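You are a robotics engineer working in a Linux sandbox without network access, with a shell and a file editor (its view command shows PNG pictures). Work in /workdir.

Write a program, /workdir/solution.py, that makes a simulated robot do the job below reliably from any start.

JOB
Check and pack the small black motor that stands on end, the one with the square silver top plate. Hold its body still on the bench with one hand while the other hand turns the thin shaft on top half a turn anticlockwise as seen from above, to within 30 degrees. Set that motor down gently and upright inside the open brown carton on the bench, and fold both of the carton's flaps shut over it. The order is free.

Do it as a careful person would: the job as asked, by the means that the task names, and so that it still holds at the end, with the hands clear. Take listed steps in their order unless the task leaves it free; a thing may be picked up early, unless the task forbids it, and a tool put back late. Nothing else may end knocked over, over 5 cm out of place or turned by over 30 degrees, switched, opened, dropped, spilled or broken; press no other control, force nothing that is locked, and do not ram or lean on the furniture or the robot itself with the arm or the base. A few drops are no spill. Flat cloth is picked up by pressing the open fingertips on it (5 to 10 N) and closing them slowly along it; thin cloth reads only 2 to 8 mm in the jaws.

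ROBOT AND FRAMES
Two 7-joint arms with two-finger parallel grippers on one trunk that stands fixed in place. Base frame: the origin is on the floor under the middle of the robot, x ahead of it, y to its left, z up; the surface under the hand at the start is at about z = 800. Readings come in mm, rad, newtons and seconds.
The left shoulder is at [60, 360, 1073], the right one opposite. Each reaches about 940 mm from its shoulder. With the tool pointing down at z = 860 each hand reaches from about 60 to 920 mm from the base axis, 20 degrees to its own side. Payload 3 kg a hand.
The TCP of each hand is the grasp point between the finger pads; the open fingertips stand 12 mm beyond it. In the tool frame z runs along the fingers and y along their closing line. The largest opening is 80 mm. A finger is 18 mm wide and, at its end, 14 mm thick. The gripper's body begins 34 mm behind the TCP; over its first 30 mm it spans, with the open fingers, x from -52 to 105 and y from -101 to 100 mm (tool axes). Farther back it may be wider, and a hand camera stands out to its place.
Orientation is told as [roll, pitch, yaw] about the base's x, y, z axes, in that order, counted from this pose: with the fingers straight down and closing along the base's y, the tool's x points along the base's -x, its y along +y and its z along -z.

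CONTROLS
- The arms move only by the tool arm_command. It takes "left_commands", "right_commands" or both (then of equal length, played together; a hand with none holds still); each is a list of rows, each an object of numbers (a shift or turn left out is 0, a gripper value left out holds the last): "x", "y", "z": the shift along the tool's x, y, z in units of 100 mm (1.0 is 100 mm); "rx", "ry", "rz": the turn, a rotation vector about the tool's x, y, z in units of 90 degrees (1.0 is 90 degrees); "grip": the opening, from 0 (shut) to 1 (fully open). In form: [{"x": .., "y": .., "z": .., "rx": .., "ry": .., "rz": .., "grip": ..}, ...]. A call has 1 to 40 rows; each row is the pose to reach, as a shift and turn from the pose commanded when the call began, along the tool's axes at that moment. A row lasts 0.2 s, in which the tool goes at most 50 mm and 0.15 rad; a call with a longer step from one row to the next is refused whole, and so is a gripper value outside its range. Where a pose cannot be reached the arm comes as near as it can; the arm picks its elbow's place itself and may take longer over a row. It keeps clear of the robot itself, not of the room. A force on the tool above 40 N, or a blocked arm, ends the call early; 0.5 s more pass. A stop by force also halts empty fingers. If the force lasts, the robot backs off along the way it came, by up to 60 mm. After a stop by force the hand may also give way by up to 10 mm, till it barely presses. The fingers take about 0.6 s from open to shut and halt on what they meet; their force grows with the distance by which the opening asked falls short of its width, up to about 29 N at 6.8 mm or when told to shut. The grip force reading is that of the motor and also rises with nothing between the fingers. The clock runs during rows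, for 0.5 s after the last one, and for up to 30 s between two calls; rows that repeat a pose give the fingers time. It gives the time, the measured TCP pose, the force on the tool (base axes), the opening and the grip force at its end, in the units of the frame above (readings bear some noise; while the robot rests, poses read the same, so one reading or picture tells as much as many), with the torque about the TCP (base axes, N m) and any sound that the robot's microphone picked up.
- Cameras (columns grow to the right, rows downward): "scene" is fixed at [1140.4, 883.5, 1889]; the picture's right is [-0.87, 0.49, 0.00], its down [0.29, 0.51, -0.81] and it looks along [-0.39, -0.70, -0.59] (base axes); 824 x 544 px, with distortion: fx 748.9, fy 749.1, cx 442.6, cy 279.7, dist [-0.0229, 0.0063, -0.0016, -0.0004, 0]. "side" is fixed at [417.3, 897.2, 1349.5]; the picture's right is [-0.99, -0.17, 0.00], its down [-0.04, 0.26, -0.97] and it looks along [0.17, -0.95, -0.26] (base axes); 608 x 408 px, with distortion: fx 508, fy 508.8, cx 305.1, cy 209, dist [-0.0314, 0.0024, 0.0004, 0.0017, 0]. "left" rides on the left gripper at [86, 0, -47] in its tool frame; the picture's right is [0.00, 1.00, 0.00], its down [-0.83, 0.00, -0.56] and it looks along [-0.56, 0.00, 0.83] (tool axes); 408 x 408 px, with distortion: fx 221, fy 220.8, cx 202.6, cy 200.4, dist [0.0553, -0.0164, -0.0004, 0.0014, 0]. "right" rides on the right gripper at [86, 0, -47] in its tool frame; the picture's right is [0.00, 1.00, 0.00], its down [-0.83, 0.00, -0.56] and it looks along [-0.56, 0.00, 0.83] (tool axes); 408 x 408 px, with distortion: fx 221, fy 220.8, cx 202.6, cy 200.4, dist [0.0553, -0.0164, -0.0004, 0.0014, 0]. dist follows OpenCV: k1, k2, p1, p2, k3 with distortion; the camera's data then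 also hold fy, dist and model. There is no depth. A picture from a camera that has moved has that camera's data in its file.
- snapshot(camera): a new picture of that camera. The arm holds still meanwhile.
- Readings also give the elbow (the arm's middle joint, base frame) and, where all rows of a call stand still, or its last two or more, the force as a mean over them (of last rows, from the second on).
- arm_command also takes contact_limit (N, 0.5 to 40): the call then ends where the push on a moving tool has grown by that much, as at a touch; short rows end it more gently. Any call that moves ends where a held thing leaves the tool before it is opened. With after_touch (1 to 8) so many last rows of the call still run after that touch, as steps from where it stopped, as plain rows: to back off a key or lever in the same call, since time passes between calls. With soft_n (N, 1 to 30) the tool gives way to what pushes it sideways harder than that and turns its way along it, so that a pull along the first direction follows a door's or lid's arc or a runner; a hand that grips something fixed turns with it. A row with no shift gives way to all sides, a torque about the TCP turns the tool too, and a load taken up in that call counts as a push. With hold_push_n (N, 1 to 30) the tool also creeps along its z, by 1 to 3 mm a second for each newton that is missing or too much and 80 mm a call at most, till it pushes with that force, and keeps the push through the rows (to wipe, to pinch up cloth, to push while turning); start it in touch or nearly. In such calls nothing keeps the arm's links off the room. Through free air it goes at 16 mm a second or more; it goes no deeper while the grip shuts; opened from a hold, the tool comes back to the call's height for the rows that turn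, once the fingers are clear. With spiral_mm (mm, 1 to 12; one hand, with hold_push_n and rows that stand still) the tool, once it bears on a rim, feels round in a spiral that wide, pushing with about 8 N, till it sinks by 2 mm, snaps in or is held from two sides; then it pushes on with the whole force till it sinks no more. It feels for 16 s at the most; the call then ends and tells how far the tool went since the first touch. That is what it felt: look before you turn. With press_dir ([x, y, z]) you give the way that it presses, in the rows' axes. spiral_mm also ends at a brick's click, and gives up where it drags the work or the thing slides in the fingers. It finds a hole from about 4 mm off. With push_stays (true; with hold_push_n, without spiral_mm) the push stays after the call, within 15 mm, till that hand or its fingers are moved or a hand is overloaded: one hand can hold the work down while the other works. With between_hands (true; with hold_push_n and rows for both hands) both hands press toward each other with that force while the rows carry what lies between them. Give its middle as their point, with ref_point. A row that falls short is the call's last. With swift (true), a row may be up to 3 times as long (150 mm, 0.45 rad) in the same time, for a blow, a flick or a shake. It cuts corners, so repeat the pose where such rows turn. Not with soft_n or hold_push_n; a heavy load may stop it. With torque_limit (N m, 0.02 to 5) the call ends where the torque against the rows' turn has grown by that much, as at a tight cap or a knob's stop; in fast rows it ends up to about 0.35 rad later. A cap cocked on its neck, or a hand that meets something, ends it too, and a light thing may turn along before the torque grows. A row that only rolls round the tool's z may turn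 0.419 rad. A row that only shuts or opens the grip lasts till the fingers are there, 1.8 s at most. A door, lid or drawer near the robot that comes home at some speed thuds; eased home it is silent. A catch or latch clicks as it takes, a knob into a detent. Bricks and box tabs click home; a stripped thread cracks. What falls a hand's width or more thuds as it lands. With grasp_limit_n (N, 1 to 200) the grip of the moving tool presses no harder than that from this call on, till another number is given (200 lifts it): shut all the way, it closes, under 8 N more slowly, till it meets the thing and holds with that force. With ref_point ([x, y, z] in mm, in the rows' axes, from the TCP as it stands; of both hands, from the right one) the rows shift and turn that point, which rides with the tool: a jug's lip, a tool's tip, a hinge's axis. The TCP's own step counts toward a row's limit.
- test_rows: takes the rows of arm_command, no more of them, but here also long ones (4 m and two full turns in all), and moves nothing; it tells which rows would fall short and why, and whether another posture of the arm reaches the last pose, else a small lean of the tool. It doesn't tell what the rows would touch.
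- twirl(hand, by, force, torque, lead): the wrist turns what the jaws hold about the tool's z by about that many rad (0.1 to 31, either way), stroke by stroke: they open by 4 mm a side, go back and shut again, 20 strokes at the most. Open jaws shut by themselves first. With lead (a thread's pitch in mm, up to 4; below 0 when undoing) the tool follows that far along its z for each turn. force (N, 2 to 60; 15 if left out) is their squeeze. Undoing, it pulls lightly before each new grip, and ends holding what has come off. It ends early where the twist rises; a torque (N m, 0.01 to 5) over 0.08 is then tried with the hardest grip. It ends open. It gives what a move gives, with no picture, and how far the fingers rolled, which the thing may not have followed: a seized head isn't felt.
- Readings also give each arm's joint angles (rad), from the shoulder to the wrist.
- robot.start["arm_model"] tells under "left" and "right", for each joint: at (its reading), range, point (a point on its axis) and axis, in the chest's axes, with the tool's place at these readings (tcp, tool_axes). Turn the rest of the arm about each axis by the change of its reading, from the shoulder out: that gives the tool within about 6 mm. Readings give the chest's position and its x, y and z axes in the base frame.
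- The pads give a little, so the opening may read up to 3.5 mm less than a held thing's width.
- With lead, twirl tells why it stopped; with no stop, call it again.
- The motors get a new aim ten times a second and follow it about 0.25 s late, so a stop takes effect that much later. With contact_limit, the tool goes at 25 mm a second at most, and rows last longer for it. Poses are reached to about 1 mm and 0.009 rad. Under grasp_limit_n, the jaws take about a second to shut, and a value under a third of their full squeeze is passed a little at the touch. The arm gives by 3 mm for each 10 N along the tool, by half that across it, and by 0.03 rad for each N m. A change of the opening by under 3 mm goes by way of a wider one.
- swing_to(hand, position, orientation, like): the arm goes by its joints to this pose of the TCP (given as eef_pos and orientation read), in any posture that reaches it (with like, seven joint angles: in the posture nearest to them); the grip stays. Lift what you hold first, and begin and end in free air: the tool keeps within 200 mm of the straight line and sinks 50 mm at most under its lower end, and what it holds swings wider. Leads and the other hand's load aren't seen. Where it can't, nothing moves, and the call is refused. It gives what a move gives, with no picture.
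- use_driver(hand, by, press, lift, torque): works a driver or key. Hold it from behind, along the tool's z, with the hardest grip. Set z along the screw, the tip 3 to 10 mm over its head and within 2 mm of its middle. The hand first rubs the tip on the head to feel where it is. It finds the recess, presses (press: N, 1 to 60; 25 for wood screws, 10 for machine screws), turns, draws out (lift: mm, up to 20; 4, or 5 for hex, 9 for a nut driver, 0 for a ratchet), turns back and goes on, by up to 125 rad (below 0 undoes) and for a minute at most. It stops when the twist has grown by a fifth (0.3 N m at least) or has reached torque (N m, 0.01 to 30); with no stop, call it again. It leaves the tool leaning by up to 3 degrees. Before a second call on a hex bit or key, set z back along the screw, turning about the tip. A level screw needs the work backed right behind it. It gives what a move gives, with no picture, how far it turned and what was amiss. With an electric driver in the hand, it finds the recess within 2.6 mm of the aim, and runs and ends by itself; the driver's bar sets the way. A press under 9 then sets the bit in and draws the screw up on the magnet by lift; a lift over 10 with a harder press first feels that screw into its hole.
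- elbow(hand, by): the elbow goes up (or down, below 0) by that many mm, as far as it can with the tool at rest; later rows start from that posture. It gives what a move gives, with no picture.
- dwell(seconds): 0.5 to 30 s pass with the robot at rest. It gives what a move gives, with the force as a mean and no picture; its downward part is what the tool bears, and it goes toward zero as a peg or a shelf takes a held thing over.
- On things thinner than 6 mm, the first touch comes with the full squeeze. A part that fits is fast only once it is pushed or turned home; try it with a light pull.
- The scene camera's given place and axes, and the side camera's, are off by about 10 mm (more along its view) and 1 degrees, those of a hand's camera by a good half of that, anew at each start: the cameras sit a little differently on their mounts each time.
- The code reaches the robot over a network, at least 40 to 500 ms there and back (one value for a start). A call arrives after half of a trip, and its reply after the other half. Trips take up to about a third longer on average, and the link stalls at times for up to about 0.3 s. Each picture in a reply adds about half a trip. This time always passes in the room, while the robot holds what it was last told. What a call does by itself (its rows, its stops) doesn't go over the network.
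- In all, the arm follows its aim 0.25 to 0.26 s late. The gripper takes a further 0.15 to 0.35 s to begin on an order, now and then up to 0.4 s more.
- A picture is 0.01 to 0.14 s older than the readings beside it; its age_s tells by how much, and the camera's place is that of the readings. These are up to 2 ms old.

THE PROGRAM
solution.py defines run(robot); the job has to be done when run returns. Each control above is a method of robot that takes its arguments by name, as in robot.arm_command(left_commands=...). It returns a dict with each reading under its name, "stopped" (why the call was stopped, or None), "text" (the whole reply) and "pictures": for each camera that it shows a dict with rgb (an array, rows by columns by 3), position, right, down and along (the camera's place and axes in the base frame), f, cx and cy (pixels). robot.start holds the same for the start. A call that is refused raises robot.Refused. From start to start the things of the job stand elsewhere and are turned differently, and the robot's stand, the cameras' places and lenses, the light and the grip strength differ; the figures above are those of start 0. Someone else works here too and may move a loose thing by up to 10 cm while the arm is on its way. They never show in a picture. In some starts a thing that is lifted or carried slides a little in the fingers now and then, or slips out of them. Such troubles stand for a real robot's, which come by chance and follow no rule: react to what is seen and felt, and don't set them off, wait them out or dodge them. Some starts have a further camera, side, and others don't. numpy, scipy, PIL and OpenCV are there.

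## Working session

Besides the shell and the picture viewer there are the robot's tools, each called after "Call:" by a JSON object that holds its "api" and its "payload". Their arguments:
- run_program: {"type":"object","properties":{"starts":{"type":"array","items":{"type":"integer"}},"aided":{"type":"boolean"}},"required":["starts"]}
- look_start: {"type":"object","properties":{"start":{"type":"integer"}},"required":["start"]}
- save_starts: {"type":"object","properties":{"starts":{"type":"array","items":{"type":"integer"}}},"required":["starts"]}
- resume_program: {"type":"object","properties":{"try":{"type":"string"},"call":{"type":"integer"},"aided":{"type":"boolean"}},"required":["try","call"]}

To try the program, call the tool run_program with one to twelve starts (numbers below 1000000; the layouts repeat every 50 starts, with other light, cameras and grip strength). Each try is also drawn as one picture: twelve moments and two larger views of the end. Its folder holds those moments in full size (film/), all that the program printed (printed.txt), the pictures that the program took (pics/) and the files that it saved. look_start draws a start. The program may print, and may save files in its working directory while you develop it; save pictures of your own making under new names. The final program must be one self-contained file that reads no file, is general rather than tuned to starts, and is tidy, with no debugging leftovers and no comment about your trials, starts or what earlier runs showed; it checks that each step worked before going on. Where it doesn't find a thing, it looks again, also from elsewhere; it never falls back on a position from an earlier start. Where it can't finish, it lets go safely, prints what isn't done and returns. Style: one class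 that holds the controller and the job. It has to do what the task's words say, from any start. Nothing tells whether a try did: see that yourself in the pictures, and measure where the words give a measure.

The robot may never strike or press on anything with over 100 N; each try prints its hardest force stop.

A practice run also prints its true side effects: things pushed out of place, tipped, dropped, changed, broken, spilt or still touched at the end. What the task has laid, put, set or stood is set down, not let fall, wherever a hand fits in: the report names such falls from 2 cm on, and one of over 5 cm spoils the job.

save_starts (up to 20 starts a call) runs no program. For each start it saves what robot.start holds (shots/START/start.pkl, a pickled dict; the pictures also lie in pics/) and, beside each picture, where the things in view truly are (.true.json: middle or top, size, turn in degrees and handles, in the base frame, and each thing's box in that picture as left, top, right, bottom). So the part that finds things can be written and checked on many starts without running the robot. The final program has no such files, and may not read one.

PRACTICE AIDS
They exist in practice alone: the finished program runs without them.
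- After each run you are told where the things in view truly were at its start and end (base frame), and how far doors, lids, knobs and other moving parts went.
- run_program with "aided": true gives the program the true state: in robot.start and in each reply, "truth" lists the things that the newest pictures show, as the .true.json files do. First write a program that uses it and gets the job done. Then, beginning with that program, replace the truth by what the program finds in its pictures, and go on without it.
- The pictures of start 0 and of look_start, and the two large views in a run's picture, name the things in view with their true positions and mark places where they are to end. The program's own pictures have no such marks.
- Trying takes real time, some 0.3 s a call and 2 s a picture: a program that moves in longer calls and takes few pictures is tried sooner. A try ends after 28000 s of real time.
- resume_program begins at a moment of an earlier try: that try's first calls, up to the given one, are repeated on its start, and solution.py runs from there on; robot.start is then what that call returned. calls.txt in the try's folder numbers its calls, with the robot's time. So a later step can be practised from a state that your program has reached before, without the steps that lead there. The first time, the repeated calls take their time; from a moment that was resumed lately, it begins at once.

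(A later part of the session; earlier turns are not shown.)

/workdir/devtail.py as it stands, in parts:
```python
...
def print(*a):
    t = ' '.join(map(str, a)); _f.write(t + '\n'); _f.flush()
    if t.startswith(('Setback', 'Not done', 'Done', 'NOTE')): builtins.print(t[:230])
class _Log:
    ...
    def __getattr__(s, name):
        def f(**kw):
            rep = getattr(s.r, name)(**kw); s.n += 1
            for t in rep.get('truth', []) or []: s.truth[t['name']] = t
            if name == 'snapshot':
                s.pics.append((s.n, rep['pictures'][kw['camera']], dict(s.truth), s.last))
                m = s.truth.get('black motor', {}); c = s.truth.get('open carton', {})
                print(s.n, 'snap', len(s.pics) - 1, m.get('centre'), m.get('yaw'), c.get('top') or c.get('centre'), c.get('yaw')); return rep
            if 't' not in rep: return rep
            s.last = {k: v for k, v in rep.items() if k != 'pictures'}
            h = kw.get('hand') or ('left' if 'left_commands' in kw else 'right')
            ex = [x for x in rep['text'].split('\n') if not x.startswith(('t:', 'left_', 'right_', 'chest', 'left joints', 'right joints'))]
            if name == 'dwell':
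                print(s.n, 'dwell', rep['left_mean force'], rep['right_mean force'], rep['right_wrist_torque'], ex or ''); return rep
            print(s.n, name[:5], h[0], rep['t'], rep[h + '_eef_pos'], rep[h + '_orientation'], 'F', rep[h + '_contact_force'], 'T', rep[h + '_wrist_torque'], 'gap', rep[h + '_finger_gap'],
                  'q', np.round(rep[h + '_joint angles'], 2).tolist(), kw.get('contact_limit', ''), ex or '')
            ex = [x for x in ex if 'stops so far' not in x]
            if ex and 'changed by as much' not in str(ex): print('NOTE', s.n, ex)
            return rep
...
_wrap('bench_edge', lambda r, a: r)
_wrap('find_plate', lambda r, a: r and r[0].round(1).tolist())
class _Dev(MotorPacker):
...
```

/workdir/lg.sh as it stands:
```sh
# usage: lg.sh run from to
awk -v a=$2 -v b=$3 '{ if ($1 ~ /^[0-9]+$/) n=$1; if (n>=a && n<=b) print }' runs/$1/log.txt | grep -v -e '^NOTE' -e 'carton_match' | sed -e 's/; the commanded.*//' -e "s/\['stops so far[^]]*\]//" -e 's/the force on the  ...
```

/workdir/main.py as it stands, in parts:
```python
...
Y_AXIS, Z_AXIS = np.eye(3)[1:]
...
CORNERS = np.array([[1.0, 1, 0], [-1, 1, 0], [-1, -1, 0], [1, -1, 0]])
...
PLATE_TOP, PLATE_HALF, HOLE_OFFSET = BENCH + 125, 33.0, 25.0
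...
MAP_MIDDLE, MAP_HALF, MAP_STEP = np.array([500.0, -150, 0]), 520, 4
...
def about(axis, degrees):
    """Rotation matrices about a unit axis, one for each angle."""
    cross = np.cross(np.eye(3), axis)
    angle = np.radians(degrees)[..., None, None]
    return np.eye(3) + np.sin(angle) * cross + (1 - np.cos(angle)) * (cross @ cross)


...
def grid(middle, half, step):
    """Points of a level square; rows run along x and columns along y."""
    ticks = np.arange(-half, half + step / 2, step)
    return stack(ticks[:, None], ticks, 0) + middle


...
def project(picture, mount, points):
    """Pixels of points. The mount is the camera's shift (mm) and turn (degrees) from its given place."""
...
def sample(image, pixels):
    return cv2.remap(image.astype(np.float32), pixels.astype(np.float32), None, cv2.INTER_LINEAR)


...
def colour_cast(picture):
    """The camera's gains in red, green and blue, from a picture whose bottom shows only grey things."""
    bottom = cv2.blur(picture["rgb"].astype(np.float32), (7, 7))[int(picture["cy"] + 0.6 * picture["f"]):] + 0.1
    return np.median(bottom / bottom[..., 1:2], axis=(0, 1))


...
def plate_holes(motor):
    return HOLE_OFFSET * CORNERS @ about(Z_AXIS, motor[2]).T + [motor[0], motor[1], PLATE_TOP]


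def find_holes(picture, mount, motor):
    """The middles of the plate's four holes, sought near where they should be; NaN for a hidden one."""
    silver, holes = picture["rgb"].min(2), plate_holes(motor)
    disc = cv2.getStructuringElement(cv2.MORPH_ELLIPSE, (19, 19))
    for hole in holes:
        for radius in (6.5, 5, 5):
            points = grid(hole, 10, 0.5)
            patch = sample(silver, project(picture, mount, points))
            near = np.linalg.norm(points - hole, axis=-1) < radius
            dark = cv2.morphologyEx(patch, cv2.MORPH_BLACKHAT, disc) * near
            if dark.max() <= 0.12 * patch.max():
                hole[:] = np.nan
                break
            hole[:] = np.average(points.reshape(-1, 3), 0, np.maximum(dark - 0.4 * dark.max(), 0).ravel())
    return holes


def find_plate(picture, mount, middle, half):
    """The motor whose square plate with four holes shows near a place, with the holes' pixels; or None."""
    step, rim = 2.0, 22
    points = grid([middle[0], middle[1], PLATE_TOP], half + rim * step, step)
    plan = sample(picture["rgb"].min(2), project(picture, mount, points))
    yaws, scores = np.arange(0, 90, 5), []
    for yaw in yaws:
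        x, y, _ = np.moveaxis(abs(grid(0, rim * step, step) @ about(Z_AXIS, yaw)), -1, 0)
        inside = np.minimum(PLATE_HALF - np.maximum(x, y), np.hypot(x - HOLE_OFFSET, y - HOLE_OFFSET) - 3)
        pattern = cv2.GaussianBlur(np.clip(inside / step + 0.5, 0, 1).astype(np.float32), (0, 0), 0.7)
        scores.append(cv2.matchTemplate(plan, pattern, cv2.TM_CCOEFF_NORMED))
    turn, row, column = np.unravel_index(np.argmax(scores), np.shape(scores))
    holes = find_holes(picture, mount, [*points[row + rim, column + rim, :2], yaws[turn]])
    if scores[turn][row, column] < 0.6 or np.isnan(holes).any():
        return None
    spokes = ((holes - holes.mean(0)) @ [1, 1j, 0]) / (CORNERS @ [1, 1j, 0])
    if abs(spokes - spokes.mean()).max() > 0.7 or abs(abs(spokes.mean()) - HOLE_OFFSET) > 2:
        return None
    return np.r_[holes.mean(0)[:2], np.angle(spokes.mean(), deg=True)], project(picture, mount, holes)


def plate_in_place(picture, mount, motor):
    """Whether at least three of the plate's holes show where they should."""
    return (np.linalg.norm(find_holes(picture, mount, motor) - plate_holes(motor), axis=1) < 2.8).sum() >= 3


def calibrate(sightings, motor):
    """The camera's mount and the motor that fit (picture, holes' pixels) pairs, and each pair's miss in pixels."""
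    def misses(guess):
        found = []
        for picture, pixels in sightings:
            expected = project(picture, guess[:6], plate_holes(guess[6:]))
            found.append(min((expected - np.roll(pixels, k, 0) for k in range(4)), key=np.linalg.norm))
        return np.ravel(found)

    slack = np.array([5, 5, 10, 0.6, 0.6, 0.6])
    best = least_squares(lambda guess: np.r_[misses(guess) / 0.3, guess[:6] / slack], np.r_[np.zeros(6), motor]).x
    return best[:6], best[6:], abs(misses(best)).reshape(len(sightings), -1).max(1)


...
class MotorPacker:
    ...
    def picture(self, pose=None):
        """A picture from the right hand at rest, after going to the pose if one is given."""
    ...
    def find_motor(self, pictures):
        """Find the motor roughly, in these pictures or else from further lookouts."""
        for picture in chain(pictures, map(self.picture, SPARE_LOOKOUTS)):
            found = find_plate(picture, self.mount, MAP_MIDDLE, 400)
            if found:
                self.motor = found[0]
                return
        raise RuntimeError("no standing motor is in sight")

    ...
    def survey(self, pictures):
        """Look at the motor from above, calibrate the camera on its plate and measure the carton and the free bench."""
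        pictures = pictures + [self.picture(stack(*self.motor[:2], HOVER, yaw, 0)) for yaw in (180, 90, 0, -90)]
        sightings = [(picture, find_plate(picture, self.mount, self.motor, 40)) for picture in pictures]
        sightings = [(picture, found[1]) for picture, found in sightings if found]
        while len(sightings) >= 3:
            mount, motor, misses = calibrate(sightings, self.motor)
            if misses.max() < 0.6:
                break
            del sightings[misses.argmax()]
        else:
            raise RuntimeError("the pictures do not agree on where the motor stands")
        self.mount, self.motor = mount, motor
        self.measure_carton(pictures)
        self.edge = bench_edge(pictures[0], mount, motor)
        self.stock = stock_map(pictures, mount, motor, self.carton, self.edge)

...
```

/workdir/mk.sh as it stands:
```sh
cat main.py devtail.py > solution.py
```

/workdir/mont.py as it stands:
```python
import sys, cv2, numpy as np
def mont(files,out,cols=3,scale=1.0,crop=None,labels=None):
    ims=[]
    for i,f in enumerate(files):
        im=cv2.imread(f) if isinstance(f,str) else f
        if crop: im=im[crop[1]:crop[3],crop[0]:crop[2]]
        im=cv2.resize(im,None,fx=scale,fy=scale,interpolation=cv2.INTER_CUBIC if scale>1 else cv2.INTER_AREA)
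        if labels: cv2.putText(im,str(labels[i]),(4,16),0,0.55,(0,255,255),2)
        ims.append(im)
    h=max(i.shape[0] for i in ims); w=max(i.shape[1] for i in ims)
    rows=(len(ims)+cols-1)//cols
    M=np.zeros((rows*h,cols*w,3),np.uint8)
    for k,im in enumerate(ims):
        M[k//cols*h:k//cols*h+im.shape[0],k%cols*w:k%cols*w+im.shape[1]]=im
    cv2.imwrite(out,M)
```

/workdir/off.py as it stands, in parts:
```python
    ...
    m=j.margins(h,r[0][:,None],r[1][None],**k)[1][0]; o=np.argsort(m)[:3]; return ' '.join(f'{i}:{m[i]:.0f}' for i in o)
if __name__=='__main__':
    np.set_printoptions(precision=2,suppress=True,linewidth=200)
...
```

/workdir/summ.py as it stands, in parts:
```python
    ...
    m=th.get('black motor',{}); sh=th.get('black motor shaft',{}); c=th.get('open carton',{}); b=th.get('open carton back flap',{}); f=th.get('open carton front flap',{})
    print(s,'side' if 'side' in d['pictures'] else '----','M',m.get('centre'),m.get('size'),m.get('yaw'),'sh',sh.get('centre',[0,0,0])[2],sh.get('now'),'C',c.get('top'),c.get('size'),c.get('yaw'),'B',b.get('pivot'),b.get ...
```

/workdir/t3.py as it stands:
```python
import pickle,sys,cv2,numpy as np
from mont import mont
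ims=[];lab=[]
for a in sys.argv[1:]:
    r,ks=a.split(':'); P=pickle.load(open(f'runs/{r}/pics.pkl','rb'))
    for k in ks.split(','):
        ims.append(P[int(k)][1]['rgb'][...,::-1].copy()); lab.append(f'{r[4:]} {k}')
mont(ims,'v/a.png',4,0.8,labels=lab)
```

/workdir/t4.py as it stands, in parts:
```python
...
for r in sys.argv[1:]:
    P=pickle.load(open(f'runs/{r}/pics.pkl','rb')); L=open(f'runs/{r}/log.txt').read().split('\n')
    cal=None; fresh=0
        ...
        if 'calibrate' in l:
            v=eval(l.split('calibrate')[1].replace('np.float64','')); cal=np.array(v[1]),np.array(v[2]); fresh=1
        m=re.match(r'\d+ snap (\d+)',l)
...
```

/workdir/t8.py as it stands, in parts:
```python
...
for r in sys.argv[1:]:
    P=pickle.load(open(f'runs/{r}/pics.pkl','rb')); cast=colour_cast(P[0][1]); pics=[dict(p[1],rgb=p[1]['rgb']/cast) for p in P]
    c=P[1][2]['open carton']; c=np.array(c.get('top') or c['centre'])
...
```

```bash
cd /workdir && for r in 018_start69 018_start54 018_start89; do echo == $r; n=$(grep -E ' 15 *$| 15 \[' runs/$r/log.txt | head -1 | cut -d' ' -f1); sh lg.sh $r $((n-8)) $((n+2)) 170; done
```

```text
== 018_start69
66 dwell [0.29 -0.01 -0.2] [-0.01 0.01 0.02] [0.0 -0.02 -0.01] 
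67 snap 13 [441.0 -235.0 862.0] -114.0 [770.0 30.0 804.0] 78.0
68 r 131.5 [552.7 -176.0 1322.0] [-0.002 0.143 1.904] F [-0.2 -0.4 -0.1] T [0.0 0.0 0.01] gap 79.9   
69 r 134.4 [430.1 -298.2 1281.6] [-0.005 -0.258 0.785] F [-0.5 0.1 0.6] T [0.01 0.0 0.02] gap 79.9   
70 dwell [-0.2 -0.16 0.06] [-0.08 0.13 0.2] [-0.02 0.03 0.0] 
71 snap 14 [441.0 -235.0 862.0] -114.0 [770.0 30.0 804.0] 78.0
    find_plate [441.5 -234.2 66.4]
72 r 140.6 [440.7 -235.7 1221.9] [-0.002 0.0 -3.14] F [-0.1 -0.2 -0.6] T [0.03 -0.03 -0.02] gap 79.9   
73 dwell [-0.02 0.16 -0.2] [-0.29 0.14 0.13] [-0.01 -0.01 0.0] 
74 snap 15 [441.0 -235.0 862.0] -114.0 [770.0 30.0 804.0] 78.0
75 r 145.3 [442.6 -234.9 1222.5] [0.0 -0.002 1.575] F [-0.2 0.2 -0.3] T [0.0 0.02 0.01] gap 79.9   
76 dwell [0.01 -0.23 0.25] [0.2 0.08 0.07] [0.0 -0.03 0.01] 
== 018_start54
47 snap 11 [487.0 -221.0 862.0] 134.0 [820.0 80.0 804.0] 78.0
    plate_in_place (np.True_ [0.3 0.5 0.6 0.3])
48 l 96.0 [481.4 -220.1 856.7] [0.007 1.394 2.908] F [0.0 3.3 0.6] T [0.12 0.07 0.22] gap 62.6   
49 swing r 99.8 [487.3 -222.1 1222.2] [0.0 -0.003 -0.237] F [-0.8 0.5 -0.5] T [-0.01 -0.03 -0.01] gap 79.9   
50 r 101.5 [487.2 -221.9 1222.2] [0.0 -0.003 -0.237] F [0.0 0.3 0.1] T [0.03 -0.01 0.01] gap 28.3   
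51 r 104.6 [485.4 -222.9 1006.5] [-0.002 -0.002 -0.244] F [0.4 -0.1 1.2] T [0.02 0.0 0.02] gap 28.3   
52 r 107.9 [488.8 -221.8 948.8] [-0.002 0.0 -0.246] F [0.8 -0.4 0.0] T [0.01 -0.03 0.0] gap 28.3  4 
53 r 109.0 [487.8 -221.8 948.9] [0.005 0.008 -0.235] F [-0.2 0.3 -0.2] T [-0.01 0.01 0.0] gap 28.3  4 
54 r 110.5 [487.8 -221.9 948.8] [0.004 0.008 -0.237] F [-0.5 -0.5 0.8] T [-0.07 0.02 0.03] gap 9.9   
55 r 118.6 [486.4 -220.9 948.9] [0.0 -0.007 2.909] F [-3.4 -1.3 1.8] T [-0.01 0.03 -0.01] gap 9.2  15 
56 r 120.1 [487.5 -220.1 948.8] [0.0 -0.007 2.909] F [0.5 0.2 0.7] T [0.0 -0.03 0.02] gap 28.3   
57 r 123.8 [483.2 -223.9 1222.0] [0.0 -0.007 2.909] F [-0.3 0.2 0.3] T [0.01 0.03 0.01] gap 28.3   
== 018_start89
46 snap 11 [335.0 -179.0 862.0] -162.0 [720.0 30.0 900.0] 78.0
    plate_in_place (np.True_ [0.4 0.2 0.3 0.1])
47 l 93.3 [328.9 -177.2 856.9] [0.025 1.399 2.941] F [0.3 -0.6 -0.1] T [-0.28 -0.13 -0.18] gap 62.6   
48 swing r 97.0 [334.4 -177.5 1222.1] [-0.002 -0.002 -0.227] F [-0.2 0.2 0.0] T [-0.01 0.0 0.0] gap 80.1   
49 r 98.6 [334.4 -177.5 1222.2] [-0.002 -0.002 -0.227] F [0.0 0.0 0.9] T [0.0 0.0 0.03] gap 27.7   
50 r 101.7 [335.0 -176.4 1007.8] [-0.002 -0.002 -0.225] F [-0.8 0.5 -0.9] T [-0.03 0.02 0.03] gap 27.7   
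51 r 105.0 [334.6 -179.3 948.7] [0.003 0.005 -0.225] F [0.4 -0.4 -0.2] T [0.02 0.0 0.0] gap 27.7  4 
52 r 106.0 [335.1 -176.9 947.5] [-0.001 -0.002 -0.227] F [-0.6 0.4 -0.2] T [-0.02 -0.02 -0.02] gap 27.7  4 
53 r 107.5 [334.7 -178.0 947.3] [-0.003 0.0 -0.227] F [-1.0 -4.1 0.9] T [-0.04 0.02 0.01] gap 9.1   
54 r 115.3 [335.1 -177.7 947.3] [0.005 0.001 2.918] F [2.2 -3.8 0.1] T [-0.01 0.0 0.01] gap 9.1  15 
55 r 117.6 [335.4 -178.6 947.1] [0.002 0.0 2.918] F [-0.2 0.2 0.0] T [0.0 0.01 0.01] gap 28.0   
56 r 121.3 [334.6 -174.7 1223.7] [-0.002 0.002 2.918] F [0.4 -0.5 -0.5] T [0.01 0.02 -0.01] gap 28.0   
```

```bash
cd /workdir && grep -n -E 'Setback|snap' runs/013_start19/log.txt | sed -e 's/, / /g' | awk '/Setback/{print substr($0,1,110); next} {k=$4" "$5" "$6" "$7; if (k!=p) print $1,$3,k; p=k}'; grep -n -E 'gap 0\.[0-9].*stopped|thud' runs/013_start19/log.txt | cut -c1-150 | head -5;  sh lg.sh 013_start19 118 136 200; python3 t3.py 018_start54:23,25,26,27,28,30 016_start4:28 017_start23:36
```

```text
6:6 0 [505.0 -159.0 862.0] -114.0
68:48 8 [442.0 -236.0 862.0] -114.0
179:119 24 [444.0 -237.0 878.0] -114.0
183:123 25 [613.0 -293.0 1094.0] -74.0
187:Setback: the right hand was stopped: stopped in row 11 (right hand): the force on the tool changed by as m
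191:Setback: the right hand was stopped: stopped in row 17 (right hand): the force on the tool passed its limi
196:Setback: the right hand was stopped: stopped in row 18 (right hand): the force on the tool passed its limi
201:Setback: the right hand was stopped: stopped in row 18 (right hand): the force on the tool passed its limi
221:143 26 [442.0 -237.0 862.0] -114.0
280:171 34 [442.0 -238.0 876.0] -114.0
286:175 35 [668.0 -305.0 1087.0] -72.0
293:179 36 [703.0 -20.0 1088.0] -72.0
312:191 37 [758.0 -29.0 866.0] -71.0
354:213 arm_c r 492.6 [707.6, -135.9, 1018.8] [-0.003, 0.291, 2.931] F [-0.2, -0.7, 0.5] T [0.0, -0.01, 0.0] gap 0.1 q [-0.43, 0.52, 0.91, 1.78, -0.75
391:233 arm_c r 540.4 [765.0, -147.8, 1018.9] [-0.009, 0.285, 2.929] F [0.4, 0.3, 0.4] T [0.04, 0.0, -0.01] gap 0.2 q [-0.22, 0.61, 0.68, 1.55, -0.64,
118 dwell [0.04 0.29 -0.3] [-0.06 0.38 -11.56] [0.0 0.0 -0.01] 
119 snap 24 [444.0 -237.0 878.0] -114.0 [770.0 30.0 900.0] 78.0
120 r 261.7 [441.3 -235.8 1153.6] [0.0 -0.302 1.142] F [0.7 1.3 -11.4] T [0.02 -0.01 0.01] gap 65.7   
121 r 265.4 [612.9 -292.8 1152.6] [-0.003 -0.296 1.843] F [1.1 0.4 -12.4] T [0.05 0.01 -0.02] gap 65.7   
122 dwell [-0.01 -0.01 -0.15] [0.09 -0.31 -11.26] [-0.03 0.02 0.03] 
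123 snap 25 [613.0 -293.0 1094.0] -74.0 [770.0 30.0 804.0] 78.0
124 r 273.7 [657.1 -149.0 1150.7] [0.007 -0.3 1.84] F [-0.1 -0.6 -11.5] T [-0.03 0.02 0.01] gap 65.7  6 
125 r 278.9 [686.7 -52.0 1152.3] [-0.003 -0.305 1.843] F [-0.8 0.5 -11.9] T [-0.02 -0.01 0.01] gap 65.7  6 ["stopped in row 11 (right hand): TOUCH
Setback: the right hand was stopped: stopped in row 11 (right hand): TOUCH
126 r 283.2 [539.3 -267.3 1153.2] [0.0 -0.302 1.532] F [-0.3 -0.6 -11.0] T [0.03 -0.02 0.01] gap 65.7   
127 r 287.4 [441.1 -234.9 939.4] [0.002 -0.297 1.152] F [-3.6 -1.1 7.0] T [-0.17 -0.35 -0.06] gap 52.6   ['stops so far: 1 the hardest at 40 N' 'stopped in row 17 (right hand): the force on the tool p
Setback: the right hand was stopped: stopped in row 17 (right hand): the force on the tool passed its limit at 40 N (the readings are from after the stop)
128 r 291.9 [555.1 -276.2 1152.9] [-0.001 -0.299 1.609] F [0.3 -0.6 -0.1] T [-0.03 0.01 0.04] gap 52.6   
129 r 296.2 [442.1 -233.9 939.5] [0.0 -0.304 1.154] F [0.5 0.0 -0.2] T [0.0 -0.03 0.02] gap 52.6   ['stops so far: 2 the hardest at 40 N' 'stopped in row 18 (right hand): the force on the tool passed 
Setback: the right hand was stopped: stopped in row 18 (right hand): the force on the tool passed its limit at 40 N (the readings are from after the stop)
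130 r 300.7 [557.3 -273.1 1152.0] [0.0 -0.3 1.607] F [-0.2 -0.7 0.5] T [-0.01 0.02 0.01] gap 52.6   
131 r 305.0 [442.9 -238.1 939.3] [0.002 -0.305 1.15] F [-0.4 -0.2 0.4] T [-0.01 0.0 0.01] gap 52.6   ['stops so far: 3 the hardest at 40 N' 'stopped in row 18 (right hand): the force on the tool passe
Setback: the right hand was stopped: stopped in row 18 (right hand): the force on the tool passed its limit at 40 N (the readings are from after the stop)
132 r 309.5 [553.4 -274.1 1151.6] [-0.003 -0.3 1.612] F [0.0 0.0 -1.3] T [0.03 -0.01 -0.03] gap 52.6   
133 r 313.8 [444.1 -235.5 939.6] [0.0 -0.308 1.148] F [-2.8 0.4 7.0] T [-0.06 -0.03 -0.04] gap 52.6   
134 r 314.9 [444.0 -235.6 939.7] [0.002 -0.305 1.147] F [-1.1 -1.0 0.7] T [-0.01 0.01 -0.03] gap 52.7  5 ['stops so far: 3 the hardest at 40 N' "stopped in row 2 (right hand): TOUCH
135 dwell [0.08 0.04 -0.01] [-0.03 -0.23 0.54] [0.02 -0.05 0.0] 
136 r 317.6 [444.1 -235.5 939.7] [0.004 -0.307 1.148] F [0.3 0.1 0.1] T [-0.05 0.03 -0.02] gap 79.7   
```

View /workdir/v/a.png

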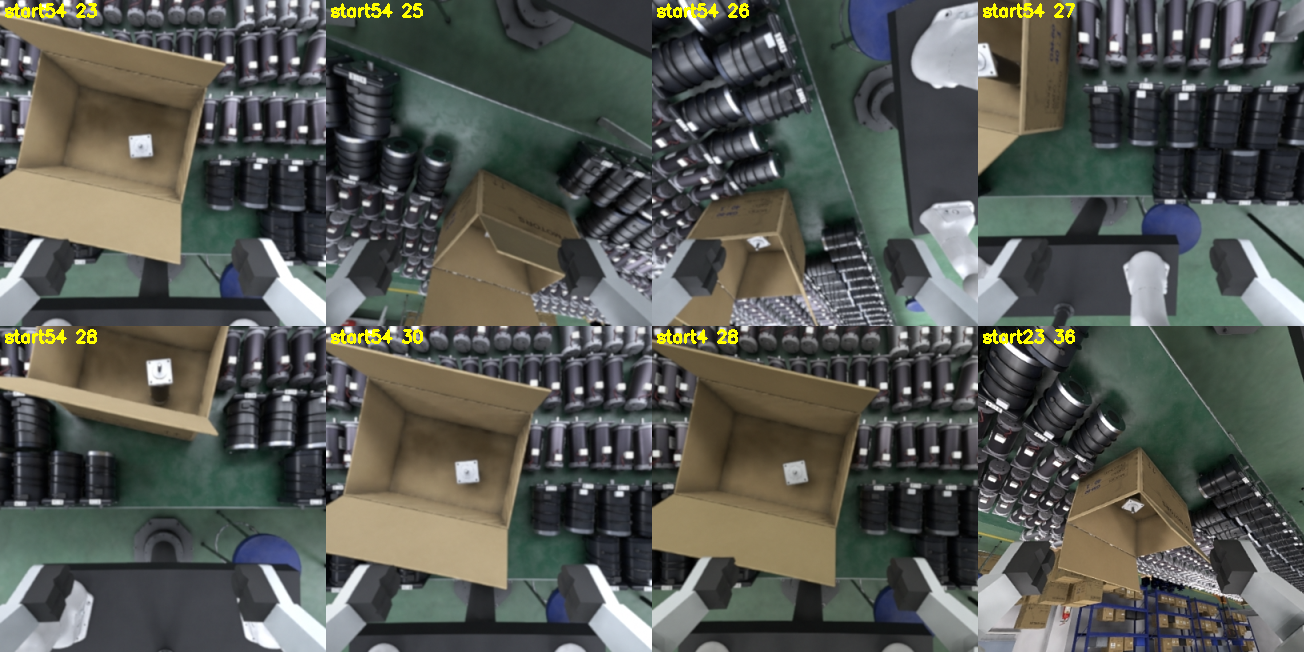

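```bash
cd /workdir && cat > t9.py <<'EOF'
import pickle,sys,numpy as np,re,glob
from main import *
def dbg(picture, mount, middle, half):
    step, rim = 2.0, 22
    points = grid([middle[0], middle[1], PLATE_TOP], half + rim * step, step)
    plan = sample(picture["rgb"].min(2), project(picture, mount, points))
    yaws, scores = np.arange(0, 90, 5), []
    for yaw in yaws:
        x, y, _ = np.moveaxis(abs(grid(0, rim * step, step) @ about(Z_AXIS, yaw)), -1, 0)
        inside = np.minimum(PLATE_HALF - np.maximum(x, y), np.hypot(x - HOLE_OFFSET, y - HOLE_OFFSET) - 3)
        pattern = cv2.GaussianBlur(np.clip(inside / step + 0.5, 0, 1).astype(np.float32), (0, 0), 0.7)
        scores.append(cv2.matchTemplate(plan, pattern, cv2.TM_CCOEFF_NORMED))
    turn, row, column = np.unravel_index(np.argmax(scores), np.shape(scores))
    holes = find_holes(picture, mount, [*points[row + rim, column + rim, :2], yaws[turn]])
    spokes = ((holes - holes.mean(0)) @ [1, 1j, 0]) / (CORNERS @ [1, 1j, 0])
    return points[row + rim, column + rim, :2], scores[turn][row, column], abs(spokes - spokes.mean()).max(), abs(spokes.mean())
def load(r):
    P=pickle.load(open(f'runs/{r}/pics.pkl','rb')); cast=colour_cast(P[0][1])
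    v=eval([l for l in open(f'runs/{r}/log.txt') if 'calibrate' in l][0].split('calibrate')[1].replace('np.float64',''))
    return P,[dict(p[1],rgb=p[1]['rgb']/cast) for p in P],np.array(v[1])
if __name__=='__main__':
  np.seterr(all='ignore')
  for r in sys.argv[1:]:
    P,pics,mount=load(r); out=[]
    for k,p in enumerate(P):
        m=np.array(p[2]['black motor']['centre']); e=p[3]['right_eef_pos']
        if m[2]<880 and e[2]>1250 and k<len(P)-10:
            if m[2]>864 and abs(e[0]-690)>20 and abs(e[1]-20)>20: continue
            px=project(pics[k],mount,plate_holes([*m[:2],0]))
            if px.min()<8 or px.max()>400 or (px[:,1].max()>250): continue
            c,s,d,l=dbg(pics[k],mount,MAP_MIDDLE,400)
            out.append(f"{k}{'c' if m[2]>864 else ''}:{'OK' if np.linalg.norm(c-m[:2])<10 else 'MISS'} {s:.2f} {d:.2f} {l:.1f}")
    print(r,' | '.join(out),flush=True)
EOF
ls runs | grep -E '^01[678]' | xargs -P2 -n 9 python3 t9.py
```

```text
017_start23 0:OK 0.95 0.04 25.0 | 2:OK 0.93 0.10 24.9 | 12:OK 0.96 0.14 25.0 | 14:OK 0.92 0.12 24.9 | 24:OK 0.96 0.13 25.0 | 26:OK 0.92 0.08 25.0 | 35c:OK 0.96 0.16 25.1
016_start15 0:OK 0.97 0.14 25.1 | 2:OK 0.94 0.04 25.0 | 9:OK 0.98 0.13 25.0 | 18:MISS 1.00 nan nan | 26:OK 0.96 0.09 24.9 | 33:OK 0.96 0.16 24.9 | 44c:OK 0.96 0.12 25.2
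016_start16 0:OK 0.96 0.12 25.0 | 9:OK 0.96 0.13 25.0 | 17:OK 0.96 0.12 24.9 | 19:OK 0.92 0.06 25.0 | 28c:OK 0.96 0.09 25.1
017_start24 0:OK 0.94 0.16 24.9 | 2:OK 0.95 0.05 25.0 | 12:MISS 0.96 nan nan | 14:OK 0.92 0.06 25.0 | 24:OK 0.95 0.11 24.9 | 26:OK 0.92 0.09 25.0 | 35c:OK 0.95 0.10 25.2
017_start30 0:OK 0.93 0.11 24.9 | 12:OK 0.94 0.06 25.0 | 15:OK 0.92 0.08 25.0 | 24c:OK 0.97 0.11 25.2
016_start19 0:OK 0.92 0.10 25.0 | 2:OK 0.87 0.10 25.0 | 7:MISS 1.00 nan nan | 9:OK 0.88 0.14 24.9 | 16:MISS 1.00 nan nan | 18:OK 0.92 0.11 25.0 | 25:OK 0.94 0.18 25.0 | 27:OK 0.93 0.03 25.0 | 36c:OK 0.96 0.11 25.2
016_start33 0:MISS 1.00 nan nan | 9:OK 0.96 0.15 24.9 | 20c:OK 0.97 0.15 25.1
018_start54 0:OK 0.97 0.10 25.0 | 2:OK 0.95 0.10 25.0 | 12:OK 0.97 0.09 25.0 | 14:OK 0.95 0.10 25.0 | 23c:OK 0.97 nan nan | 28c:OK 0.96 nan nan | 30c:OK 0.97 nan nan
018_start66 0:OK 0.97 0.19 25.0 | 12:OK 0.96 0.08 25.0 | 23c:OK 0.97 0.13 25.1
016_start38 0:MISS 1.00 nan nan | 2:OK 0.94 0.07 24.9 | 11:OK 0.93 0.07 24.9 | 20:OK 0.92 0.07 25.0 | 29c:OK 0.94 0.06 25.1
016_start4 0:OK 0.97 0.07 25.0 | 2:OK 0.94 0.07 25.0 | 8:OK 0.97 0.05 25.0 | 10:OK 0.93 0.09 25.0 | 17:OK 0.97 0.08 25.0 | 19:OK 0.93 0.08 25.0 | 28c:OK 0.97 nan nan
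018_start69 0:MISS 0.96 nan nan | 2:OK 0.89 0.22 24.8 | 12:OK 0.98 0.03 24.9 | 14:OK 0.95 0.08 24.9 | 21:OK 0.96 0.12 24.8 | 23:OK 0.91 0.21 24.9 | 33:OK 0.98 0.06 24.9 | 35:OK 0.95 0.08 25.0 | 45:OK 0.98 0.07 24.9 | 47:OK 0.96 0.04 25.0 | 56c:OK 0.97 0.13 25.1
017_start13 0:MISS 1.00 nan nan | 9:OK 0.97 0.14 24.9 | 11:OK 0.94 0.08 25.1 | 21:OK 0.97 0.12 25.0 | 23:OK 0.93 0.07 25.0 | 32c:OK 0.97 0.09 25.1
017_start17 0:OK 0.97 0.06 24.8 | 2:OK 0.93 0.10 24.8 | 12:OK 0.97 0.12 24.9 | 14:OK 0.94 0.07 24.9 | 21:MISS 1.00 nan nan | 33:OK 0.96 0.07 24.9 | 44c:OK 0.97 0.17 25.1
018_start75 0:MISS 1.00 nan nan | 2:OK 0.91 0.09 24.9 | 12:OK 0.98 0.03 24.9 | 14:OK 0.94 0.06 24.9 | 24:OK 0.98 0.07 24.9 | 26:OK 0.94 0.05 25.0 | 36:OK 0.98 0.05 24.9 | 38:OK 0.93 0.10 25.0 | 44:MISS 1.00 nan nan | 52:MISS 1.00 nan nan | 63c:OK 0.97 0.14 25.2
017_start2 0:OK 0.96 0.10 24.9 | 12:OK 0.96 0.12 25.0 | 23c:OK 0.97 0.10 25.1
018_start79 0:OK 0.95 0.15 24.9 | 12:OK 0.95 0.14 25.0 | 23c:OK 0.95 0.07 25.2
018_start89 2:OK 0.91 0.03 25.0 | 14:OK 0.92 0.08 25.0 | 23c:OK 0.97 0.22 25.1
```

```bash
cd /workdir && cat > t10.py <<'EOF'
import pickle,sys,numpy as np,re,glob
from main import *
from t9 import load
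def sc(picture, mount, middle, half):
    step, rim = 2.0, 22
    points = grid([middle[0], middle[1], PLATE_TOP], half + rim * step, step)
    plan = sample(picture["rgb"].min(2), project(picture, mount, points))
    plan += 8*(np.indices(plan.shape).sum(0) % 2)
    yaws, scores = np.arange(0, 90, 5), []
    for yaw in yaws:
        x, y, _ = np.moveaxis(abs(grid(0, rim * step, step) @ about(Z_AXIS, yaw)), -1, 0)
        inside = np.minimum(PLATE_HALF - np.maximum(x, y), np.hypot(x - HOLE_OFFSET, y - HOLE_OFFSET) - 3)
        pattern = cv2.GaussianBlur(np.clip(inside / step + 0.5, 0, 1).astype(np.float32), (0, 0), 0.7)
        scores.append(cv2.matchTemplate(plan, pattern, cv2.TM_CCOEFF_NORMED))
    return points[rim:-rim,rim:-rim,:2],np.max(scores,0)
for r in sys.argv[1:]:
    P,pics,mount=load(r); out=[];T=[];F=[]
    for k,p in enumerate(P):
        m=np.array(p[2]['black motor']['centre']); e=p[3]['right_eef_pos']
        if m[2]<880 and e[2]>1250:
            pts,s=sc(pics[k],mount if k>6 else np.zeros(6),MAP_MIDDLE,400); near=np.linalg.norm(pts-m[:2],axis=-1)<40
            f=np.where(near,0,s); i=np.unravel_index(f.argmax(),f.shape); F.append((round(float(f.max()),2),k,pts[i].tolist())); T.append(round(float(s[near].max()),2))
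    print(r,sorted(F)[-2:],sorted(T)[::-1],flush=True)
EOF
ls runs | grep -E '^01[678]' | xargs -P2 -n 9 python3 t10.py
```

```text
017_start23 [(0.67, 34, [688.0, 142.0]), (0.67, 37, [688.0, 140.0])] [0.96, 0.96, 0.96, 0.96, 0.95, 0.93, 0.92, 0.92, 0.92, 0.92, 0.9, 0.9, 0.86, 0.86, 0.85, 0.55, 0.55, 0.39, 0.26, 0.17, 0.14]
016_start15 [(0.65, 51, [278.0, -186.0]), (0.66, 54, [840.0, 150.0])] [0.98, 0.97, 0.97, 0.96, 0.96, 0.96, 0.95, 0.94, 0.94, 0.92, 0.91, 0.9, 0.9, 0.89, 0.83, 0.81, 0.79, 0.78, 0.76, 0.76, 0.75, 0.44, 0.4, 0.3, 0.28, 0.19, 0.18]
017_start24 [(0.66, 12, [428.0, -498.0]), (0.66, 24, [428.0, -498.0])] [0.95, 0.95, 0.95, 0.94, 0.94, 0.94, 0.93, 0.93, 0.92, 0.91, 0.91, 0.91, 0.88, 0.88, 0.87, 0.6, 0.4, 0.27, 0.26, 0.22, 0.22]
016_start16 [(0.71, 17, [840.0, 166.0]), (0.71, 30, [840.0, 166.0])] [0.96, 0.96, 0.96, 0.96, 0.94, 0.93, 0.93, 0.92, 0.89, 0.88, 0.63, 0.61, 0.56, 0.54, 0.52, 0.49, 0.4, 0.27, 0.26, 0.26, 0.25]
017_start30 [(0.67, 25, [444.0, -326.0]), (0.67, 28, [444.0, -324.0])] [0.96, 0.96, 0.94, 0.93, 0.93, 0.93, 0.92, 0.89, 0.89, 0.67, 0.6, 0.59, 0.5, 0.49, 0.41, 0.39, 0.39, 0.3, 0.27]
016_start19 [(0.69, 38, [848.0, 150.0]), (0.7, 0, [834.0, 148.0])] [0.95, 0.95, 0.94, 0.94, 0.93, 0.93, 0.92, 0.91, 0.91, 0.91, 0.88, 0.87, 0.87, 0.86, 0.65, 0.64, 0.63, 0.4, 0.38, 0.38, 0.37, 0.26, 0.25, 0.2]
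016_start33 [(0.72, 28, [602.0, 230.0]), (0.72, 32, [602.0, 230.0])] [0.97, 0.96, 0.96, 0.95, 0.95, 0.94, 0.9, 0.9, 0.48, 0.47, 0.47, 0.47, 0.47, 0.42, 0.41, 0.37, 0.37, 0.3]
018_start54 [(0.7, 12, [610.0, -534.0]), (0.71, 0, [608.0, -532.0])] [0.97, 0.96, 0.96, 0.96, 0.96, 0.96, 0.95, 0.95, 0.95, 0.94, 0.94, 0.9, 0.9, 0.9, 0.87, 0.87, 0.86, 0.56, 0.56, 0.56, 0.42, 0.3, 0.27, 0.27, 0.23]
018_start66 [(0.69, 0, [480.0, -454.0]), (0.69, 25, [844.0, 152.0])] [0.97, 0.97, 0.96, 0.95, 0.93, 0.93, 0.89, 0.89, 0.62, 0.61, 0.6, 0.46, 0.41, 0.4, 0.31, 0.3, 0.28, 0.27]
016_start38 [(0.68, 35, [824.0, 138.0]), (0.69, 29, [584.0, 4.0])] [0.95, 0.94, 0.94, 0.94, 0.94, 0.94, 0.93, 0.93, 0.92, 0.92, 0.91, 0.91, 0.9, 0.9, 0.89, 0.62, 0.55, 0.48, 0.41, 0.34, 0.32]
018_start69 [(0.68, 59, [282.0, -480.0]), (0.69, 1, [280.0, -484.0])] [0.98, 0.98, 0.97, 0.97, 0.97, 0.96, 0.95, 0.95, 0.95, 0.94, 0.94, 0.93, 0.91, 0.91, 0.91, 0.88, 0.86, 0.86, 0.82, 0.65, 0.64, 0.52, 0.41, 0.31, 0.31, 0.28, 0.25]
016_start4 [(0.68, 30, [688.0, 158.0]), (0.68, 34, [612.0, -534.0])] [0.97, 0.97, 0.96, 0.96, 0.96, 0.94, 0.94, 0.94, 0.93, 0.93, 0.9, 0.9, 0.83, 0.56, 0.55, 0.42, 0.4, 0.39, 0.29, 0.18, 0.18]
017_start13 [(0.67, 34, [640.0, 142.0]), (0.68, 38, [486.0, -494.0])] [0.97, 0.97, 0.97, 0.97, 0.95, 0.95, 0.95, 0.94, 0.93, 0.91, 0.9, 0.59, 0.54, 0.54, 0.53, 0.41, 0.3, 0.3, 0.21, 0.21, 0.18]
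018_start75 [(0.69, 62, [838.0, 154.0]), (0.69, 65, [836.0, 154.0])] [0.98, 0.97, 0.97, 0.97, 0.97, 0.97, 0.97, 0.94, 0.94, 0.93, 0.93, 0.93, 0.93, 0.92, 0.91, 0.9, 0.9, 0.88, 0.87, 0.87, 0.84, 0.52, 0.46, 0.39, 0.28, 0.27, 0.26, 0.23, 0.1, 0.07]
017_start17 [(0.7, 43, [844.0, 154.0]), (0.7, 46, [846.0, 152.0])] [0.97, 0.97, 0.97, 0.96, 0.95, 0.95, 0.94, 0.94, 0.94, 0.92, 0.9, 0.9, 0.88, 0.69, 0.69, 0.67, 0.58, 0.57, 0.48, 0.4, 0.3, 0.3, 0.23, 0.21]
018_start79 [(0.7, 34, [294.0, -486.0]), (0.71, 13, [288.0, -488.0])] [0.95, 0.95, 0.95, 0.95, 0.94, 0.94, 0.9, 0.89, 0.84, 0.83, 0.65, 0.61, 0.6, 0.4, 0.32, 0.28, 0.28, 0.28]
017_start2 [(0.65, 34, [278.0, -8.0]), (0.66, 25, [836.0, 144.0])] [0.97, 0.96, 0.96, 0.95, 0.94, 0.94, 0.9, 0.89, 0.65, 0.65, 0.61, 0.56, 0.48, 0.39, 0.27, 0.27, 0.2, 0.18]
018_start89 [(0.74, 30, [372.0, 56.0]), (0.74, 34, [374.0, 56.0])] [0.97, 0.97, 0.96, 0.96, 0.95, 0.95, 0.92, 0.92, 0.92, 0.91, 0.62, 0.61, 0.59, 0.4, 0.29, 0.29, 0.22, 0.2]
```

```bash
cd /workdir && python3 - <<'EOF'
s=open('main.py').read()
a=s.index('def find_plate(');b=s.index('def plate_in_place(')
s=s[:a]+'''def find_plate(picture, mount, middle, half):
    """The motor whose light square plate shows near a place, roughly; or None."""
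    step, rim = 2.0, 22
    points = grid([middle[0], middle[1], PLATE_TOP], half + rim * step, step)
    plan = sample(picture["rgb"].min(2), project(picture, mount, points))
    # A faint chequer keeps blank areas from matching every pattern.
    plan += 8 * (np.indices(plan.shape).sum(0) % 2)
    yaws, scores = np.arange(0, 90, 5), []
    for yaw in yaws:
        x, y, _ = np.moveaxis(abs(grid(0, rim * step, step) @ about(Z_AXIS, yaw)), -1, 0)
        inside = np.minimum(PLATE_HALF - np.maximum(x, y), np.hypot(x - HOLE_OFFSET, y - HOLE_OFFSET) - 3)
        pattern = cv2.GaussianBlur(np.clip(inside / step + 0.5, 0, 1).astype(np.float32), (0, 0), 0.7)
        scores.append(cv2.matchTemplate(plan, pattern, cv2.TM_CCOEFF_NORMED))
    turn, row, column = np.unravel_index(np.argmax(scores), np.shape(scores))
    return np.r_[points[row + rim, column + rim, :2], yaws[turn]] if np.max(scores) > 0.83 else None


def hole_pixels(picture, mount, motor):
    """The pixels of the plate's holes, if all four show near the motor's place and form a true square; or None."""
    motor = find_plate(picture, mount, motor, 40)
    if motor is None:
        return None
    holes = find_holes(picture, mount, motor)
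    spokes = (holes - holes.mean(0)) @ [1, 1j, 0] * (CORNERS @ [0.5, -0.5j, 0])
    square = abs(spokes - spokes.mean()).max() < 0.7 and abs(abs(spokes.mean()) - HOLE_OFFSET) < 2
    return project(picture, mount, holes) if square else None


'''+s[b:]
s=s.replace('''            found = find_plate(picture, self.mount, MAP_MIDDLE, 400)
            if found:
                self.motor = found[0]
                return
''','''            self.motor = find_plate(picture, self.mount, MAP_MIDDLE, 400)
            if self.motor is not None:
                return
''').replace('''        sightings = [(picture, find_plate(picture, self.mount, self.motor, 40)) for picture in pictures]
        sightings = [(picture, found[1]) for picture, found in sightings if found]
''','''        sightings = [(picture, hole_pixels(picture, self.mount, self.motor)) for picture in pictures]
        sightings = [(picture, pixels) for picture, pixels in sightings if pixels is not None]
''')
open('main.py','w').write(s)
s=open('devtail.py').read()
s=s.replace("lambda r, a: r and r[0].round(1).tolist())","lambda r, a: r is not None and r.round(1).tolist())")
open('devtail.py','w').write(s)
EOF
cat > t11.py <<'EOF'
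import pickle,sys,numpy as np,re,glob
from main import *
from t9 import load
def contrast(picture,mount,motor):
    silver=picture['rgb'].min(2); disc = cv2.getStructuringElement(cv2.MORPH_ELLIPSE, (19, 19)); o=[]
    for hole in plate_holes(motor):
        points = grid(hole, 10, 0.5); patch = sample(silver, project(picture, mount, points))
        dark = cv2.morphologyEx(patch, cv2.MORPH_BLACKHAT, disc) * (np.linalg.norm(points - hole, axis=-1) < 5)
        o.append(dark.max()/max(patch.max(),1))
    return round(float(min(o)),2)
for r in sys.argv[1:]:
    P,pics,mount=load(r); m=P[0][2]['black motor']; motor=np.array([*m['centre'][:2],m['yaw']])
    print(r,[contrast(pics[k],mount,motor) for k in (0,2,3,4,5,6,7)],[int(hole_pixels(p,np.zeros(6),motor) is not None) for p in pics[:7]], 'plate',[int(sample(pics[k]['rgb'].min(2),project(pics[k],mount,grid([*motor[:2],PLATE_TOP],20,2))).mean()) for k in (3,4,7)])
EOF
ls runs | grep -E '^01[678]' | xargs -P2 -n 9 python3 t11.py
```

```text
016_start15 [0.35, 0.51, 0.59, 0.61, 0.61, 0.59, 0.53] [1, 0, 1, 1, 1, 1, 1] plate [150, 159, 118]
016_start16 [0.51, 0.0, 0.63, 0.63, 0.69, 0.6, 0.52] [1, 0, 0, 0, 1, 1, 1] plate [121, 122, 108]
016_start19 [0.7, 0.59, 0.53, 0.62, 0.72, 0.02, 0.05] [1, 0, 1, 1, 1, 1, 0] plate [125, 123, 50]
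016_start33 [0.22, 0.0, 0.55, 0.5, 0.39, 0.53, 0.2] [1, 0, 0, 1, 1, 1, 1] plate [152, 158, 131]
016_start38 [0.41, 0.58, 0.65, 0.65, 0.66, 0.67, 0.41] [1, 1, 1, 1, 1, 1, 1] plate [125, 144, 126]
016_start4 [0.18, 0.21, 0.5, 0.47, 0.44, 0.49, 0.01] [1, 0, 1, 1, 1, 1, 1] plate [136, 163, 42]
017_start13 [0.38, 0.0, 0.54, 0.61, 0.64, 0.66, 0.38] [1, 0, 0, 1, 1, 1, 1] plate [134, 144, 118]
017_start17 [0.25, 0.23, 0.5, 0.51, 0.42, 0.52, 0.28] [1, 0, 1, 1, 1, 1, 1] plate [135, 133, 97]
017_start2 [0.39, 0.0, 0.59, 0.62, 0.61, 0.54, 0.35] [1, 0, 0, 1, 1, 1, 1] plate [120, 143, 123]
017_start23 [0.61, 0.65, 0.56, 0.63, 0.7, 0.6, 0.48] [1, 1, 1, 1, 1, 1, 1] plate [146, 143, 113]
017_start24 [0.56, 0.69, 0.62, 0.66, 0.72, 0.62, 0.59] [1, 1, 1, 1, 1, 1, 1] plate [173, 177, 146]
017_start30 [0.5, 0.0, 0.56, 0.69, 0.68, 0.6, 0.49] [1, 0, 0, 1, 1, 1, 1] plate [130, 124, 114]
018_start54 [0.15, 0.21, 0.46, 0.47, 0.35, 0.48, 0.22] [1, 0, 1, 1, 1, 1, 1] plate [156, 177, 160]
018_start66 [0.59, 0.0, 0.61, 0.64, 0.72, 0.64, 0.52] [1, 0, 0, 1, 1, 1, 1] plate [134, 160, 124]
018_start69 [0.33, 0.24, 0.52, 0.52, 0.55, 0.02, 0.27] [1, 0, 1, 1, 1, 1, 0] plate [150, 137, 114]
018_start75 [0.48, 0.47, 0.6, 0.61, 0.67, 0.66, 0.47] [1, 0, 1, 1, 1, 1, 1] plate [152, 138, 127]
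018_start79 [0.48, 0.0, 0.58, 0.63, 0.68, 0.61, 0.42] [1, 1, 0, 1, 1, 1, 1] plate [135, 138, 110]
018_start89 [0.33, 0.57, 0.55, 0.61, 0.58, 0.62, 0.37] [1, 0, 1, 1, 1, 1, 1] plate [136, 132, 129]
```

```bash
cd /workdir && sed -i 's/if dark.max() <= 0.12 \* patch.max():/if dark.max() <= 0.08 * patch.max():/' main.py && for r in runs/018_*; do echo $r $(grep snap $r/log.txt | sed 's/,//g' | awk '$6+0>1000{printf "%s ",$6}'); done; n=$(grep 'snap 20 ' runs/017_start2/log.txt | cut -d' ' -f1); sh lg.sh 017_start2 $((n-10)) $((n+16)) 170; python3 t3.py 017_start2:19,20,21 017_start13:29
```

```text
runs/018_start54 1095.0] 1093.0]
runs/018_start66 1094.0] 1090.0]
runs/018_start69 1091.0] 1087.0]
runs/018_start75 1091.0] 1093.0]
runs/018_start79 1092.0] 1092.0]
runs/018_start89 1093.0] 1086.0]
89 dwell [-0.01 0.38 0.04] [0.24 -0.14 0.03] [0.0 -0.01 -0.02] 
90 snap 19 [383.0 -304.0 862.0] 166.0 [770.0 30.0 804.0] 78.0
    plate_in_place (np.True_ [1.5 1.3 1.3 1.6])
91 r 193.3 [381.3 -302.9 922.2] [0.004 -0.305 2.902] F [-0.5 -0.1 0.1] T [0.02 0.01 0.0] gap 79.5  4 
92 r 194.3 [382.1 -304.3 921.9] [0.002 -0.297 2.894] F [-0.7 -0.6 -0.3] T [0.01 -0.03 0.01] gap 79.5  4 
93 r 195.8 [382.1 -304.1 921.4] [0.003 -0.298 2.894] F [-0.8 0.6 1.3] T [-0.24 0.09 -0.01] gap 66.2   
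94 r 197.8 [381.7 -304.6 933.6] [-0.003 -0.299 2.895] F [1.2 -0.5 -12.0] T [-0.01 0.02 -0.01] gap 66.2   
95 dwell [-0.2 0.22 -0.2] [0.0 0.07 -11.58] [-0.01 0.01 -0.02] 
96 r 201.9 [381.4 -304.1 1151.8] [-0.002 -0.295 2.9] F [0.5 0.0 -10.9] T [0.0 -0.03 0.0] gap 66.1   
97 r 205.1 [613.2 -291.1 1151.9] [0.002 -0.295 1.869] F [-0.6 -0.1 -12.2] T [0.01 0.01 0.0] gap 66.1   
98 dwell [-0.06 0.21 0.06] [0.28 0.03 -11.51] [-0.01 0.01 0.01] 
99 snap 20 [613.0 -292.0 1081.0] 107.0 [770.0 30.0 804.0] 78.0
100 r 212.3 [638.3 -163.9 1152.3] [0.002 -0.295 1.869] F [-0.1 -0.2 -11.1] T [-0.01 0.02 0.03] gap 66.1  6 
101 r 218.1 [663.1 -42.3 1152.1] [0.0 -0.304 1.862] F [-0.1 0.1 -11.8] T [-0.03 0.01 -0.01] gap 66.1  6 
102 dwell [-0.06 -0.15 -0.22] [0.01 0.03 -11.78] [0.01 0.01 -0.03] 
103 snap 21 [663.0 -42.0 1081.0] 107.0 [770.0 30.0 900.0] 78.0
104 r 224.6 [705.7 -27.8 1052.4] [0.0 -0.304 1.862] F [0.2 -0.5 -12.5] T [0.01 0.0 -0.01] gap 66.1  6 
105 r 229.6 [745.3 -16.0 955.1] [-0.002 -0.295 1.862] F [-0.1 0.0 -11.5] T [0.03 0.0 0.01] gap 66.1  6 
106 r 232.7 [745.6 -16.2 937.9] [0.0 -0.295 1.862] F [-1.0 -0.4 -9.4] T [0.0 0.05 -0.01] gap 66.1  5 ["stopped in row 12 (right hand): TOUCH
107 dwell [0.1 -0.03 -0.15] [-0.02 -0.74 -9.02] [-0.02 0.08 0.02] 
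108 r 235.0 [745.7 -16.3 937.8] [0.0 -0.297 1.862] F [0.4 -1.1 -4.4] T [0.0 0.11 0.03] gap 66.1   
109 dwell [-0.13 0.13 0.37] [0.63 -1.11 -3.73] [0.02 0.08 0.0] 
110 r 237.1 [745.8 -16.3 937.8] [0.0 -0.297 1.862] F [0.5 -1.7 -1.4] T [0.04 0.07 0.03] gap 66.1   
111 dwell [0.19 0.36 0.12] [0.69 -0.58 -0.53] [0.04 0.13 -0.02] 
112 r 240.3 [745.7 -16.2 938.1] [-0.002 -0.297 1.862] F [-0.1 -0.2 0.3] T [0.01 0.01 0.04] gap 79.8   
113 r 241.3 [744.6 -14.9 952.3] [0.0 -0.297 1.862] F [0.2 -0.4 0.4] T [-0.02 -0.01 0.0] gap 79.8   
114 r 244.3 [662.9 -42.2 1152.6] [0.0 -0.297 1.866] F [-0.6 0.3 0.6] T [-0.02 -0.03 0.01] gap 79.8   
115 r 247.7 [613.0 -293.1 1152.1] [-0.001 -0.297 1.869] F [-0.4 -0.1 0.4] T [0.01 -0.01 -0.01] gap 79.8   
```

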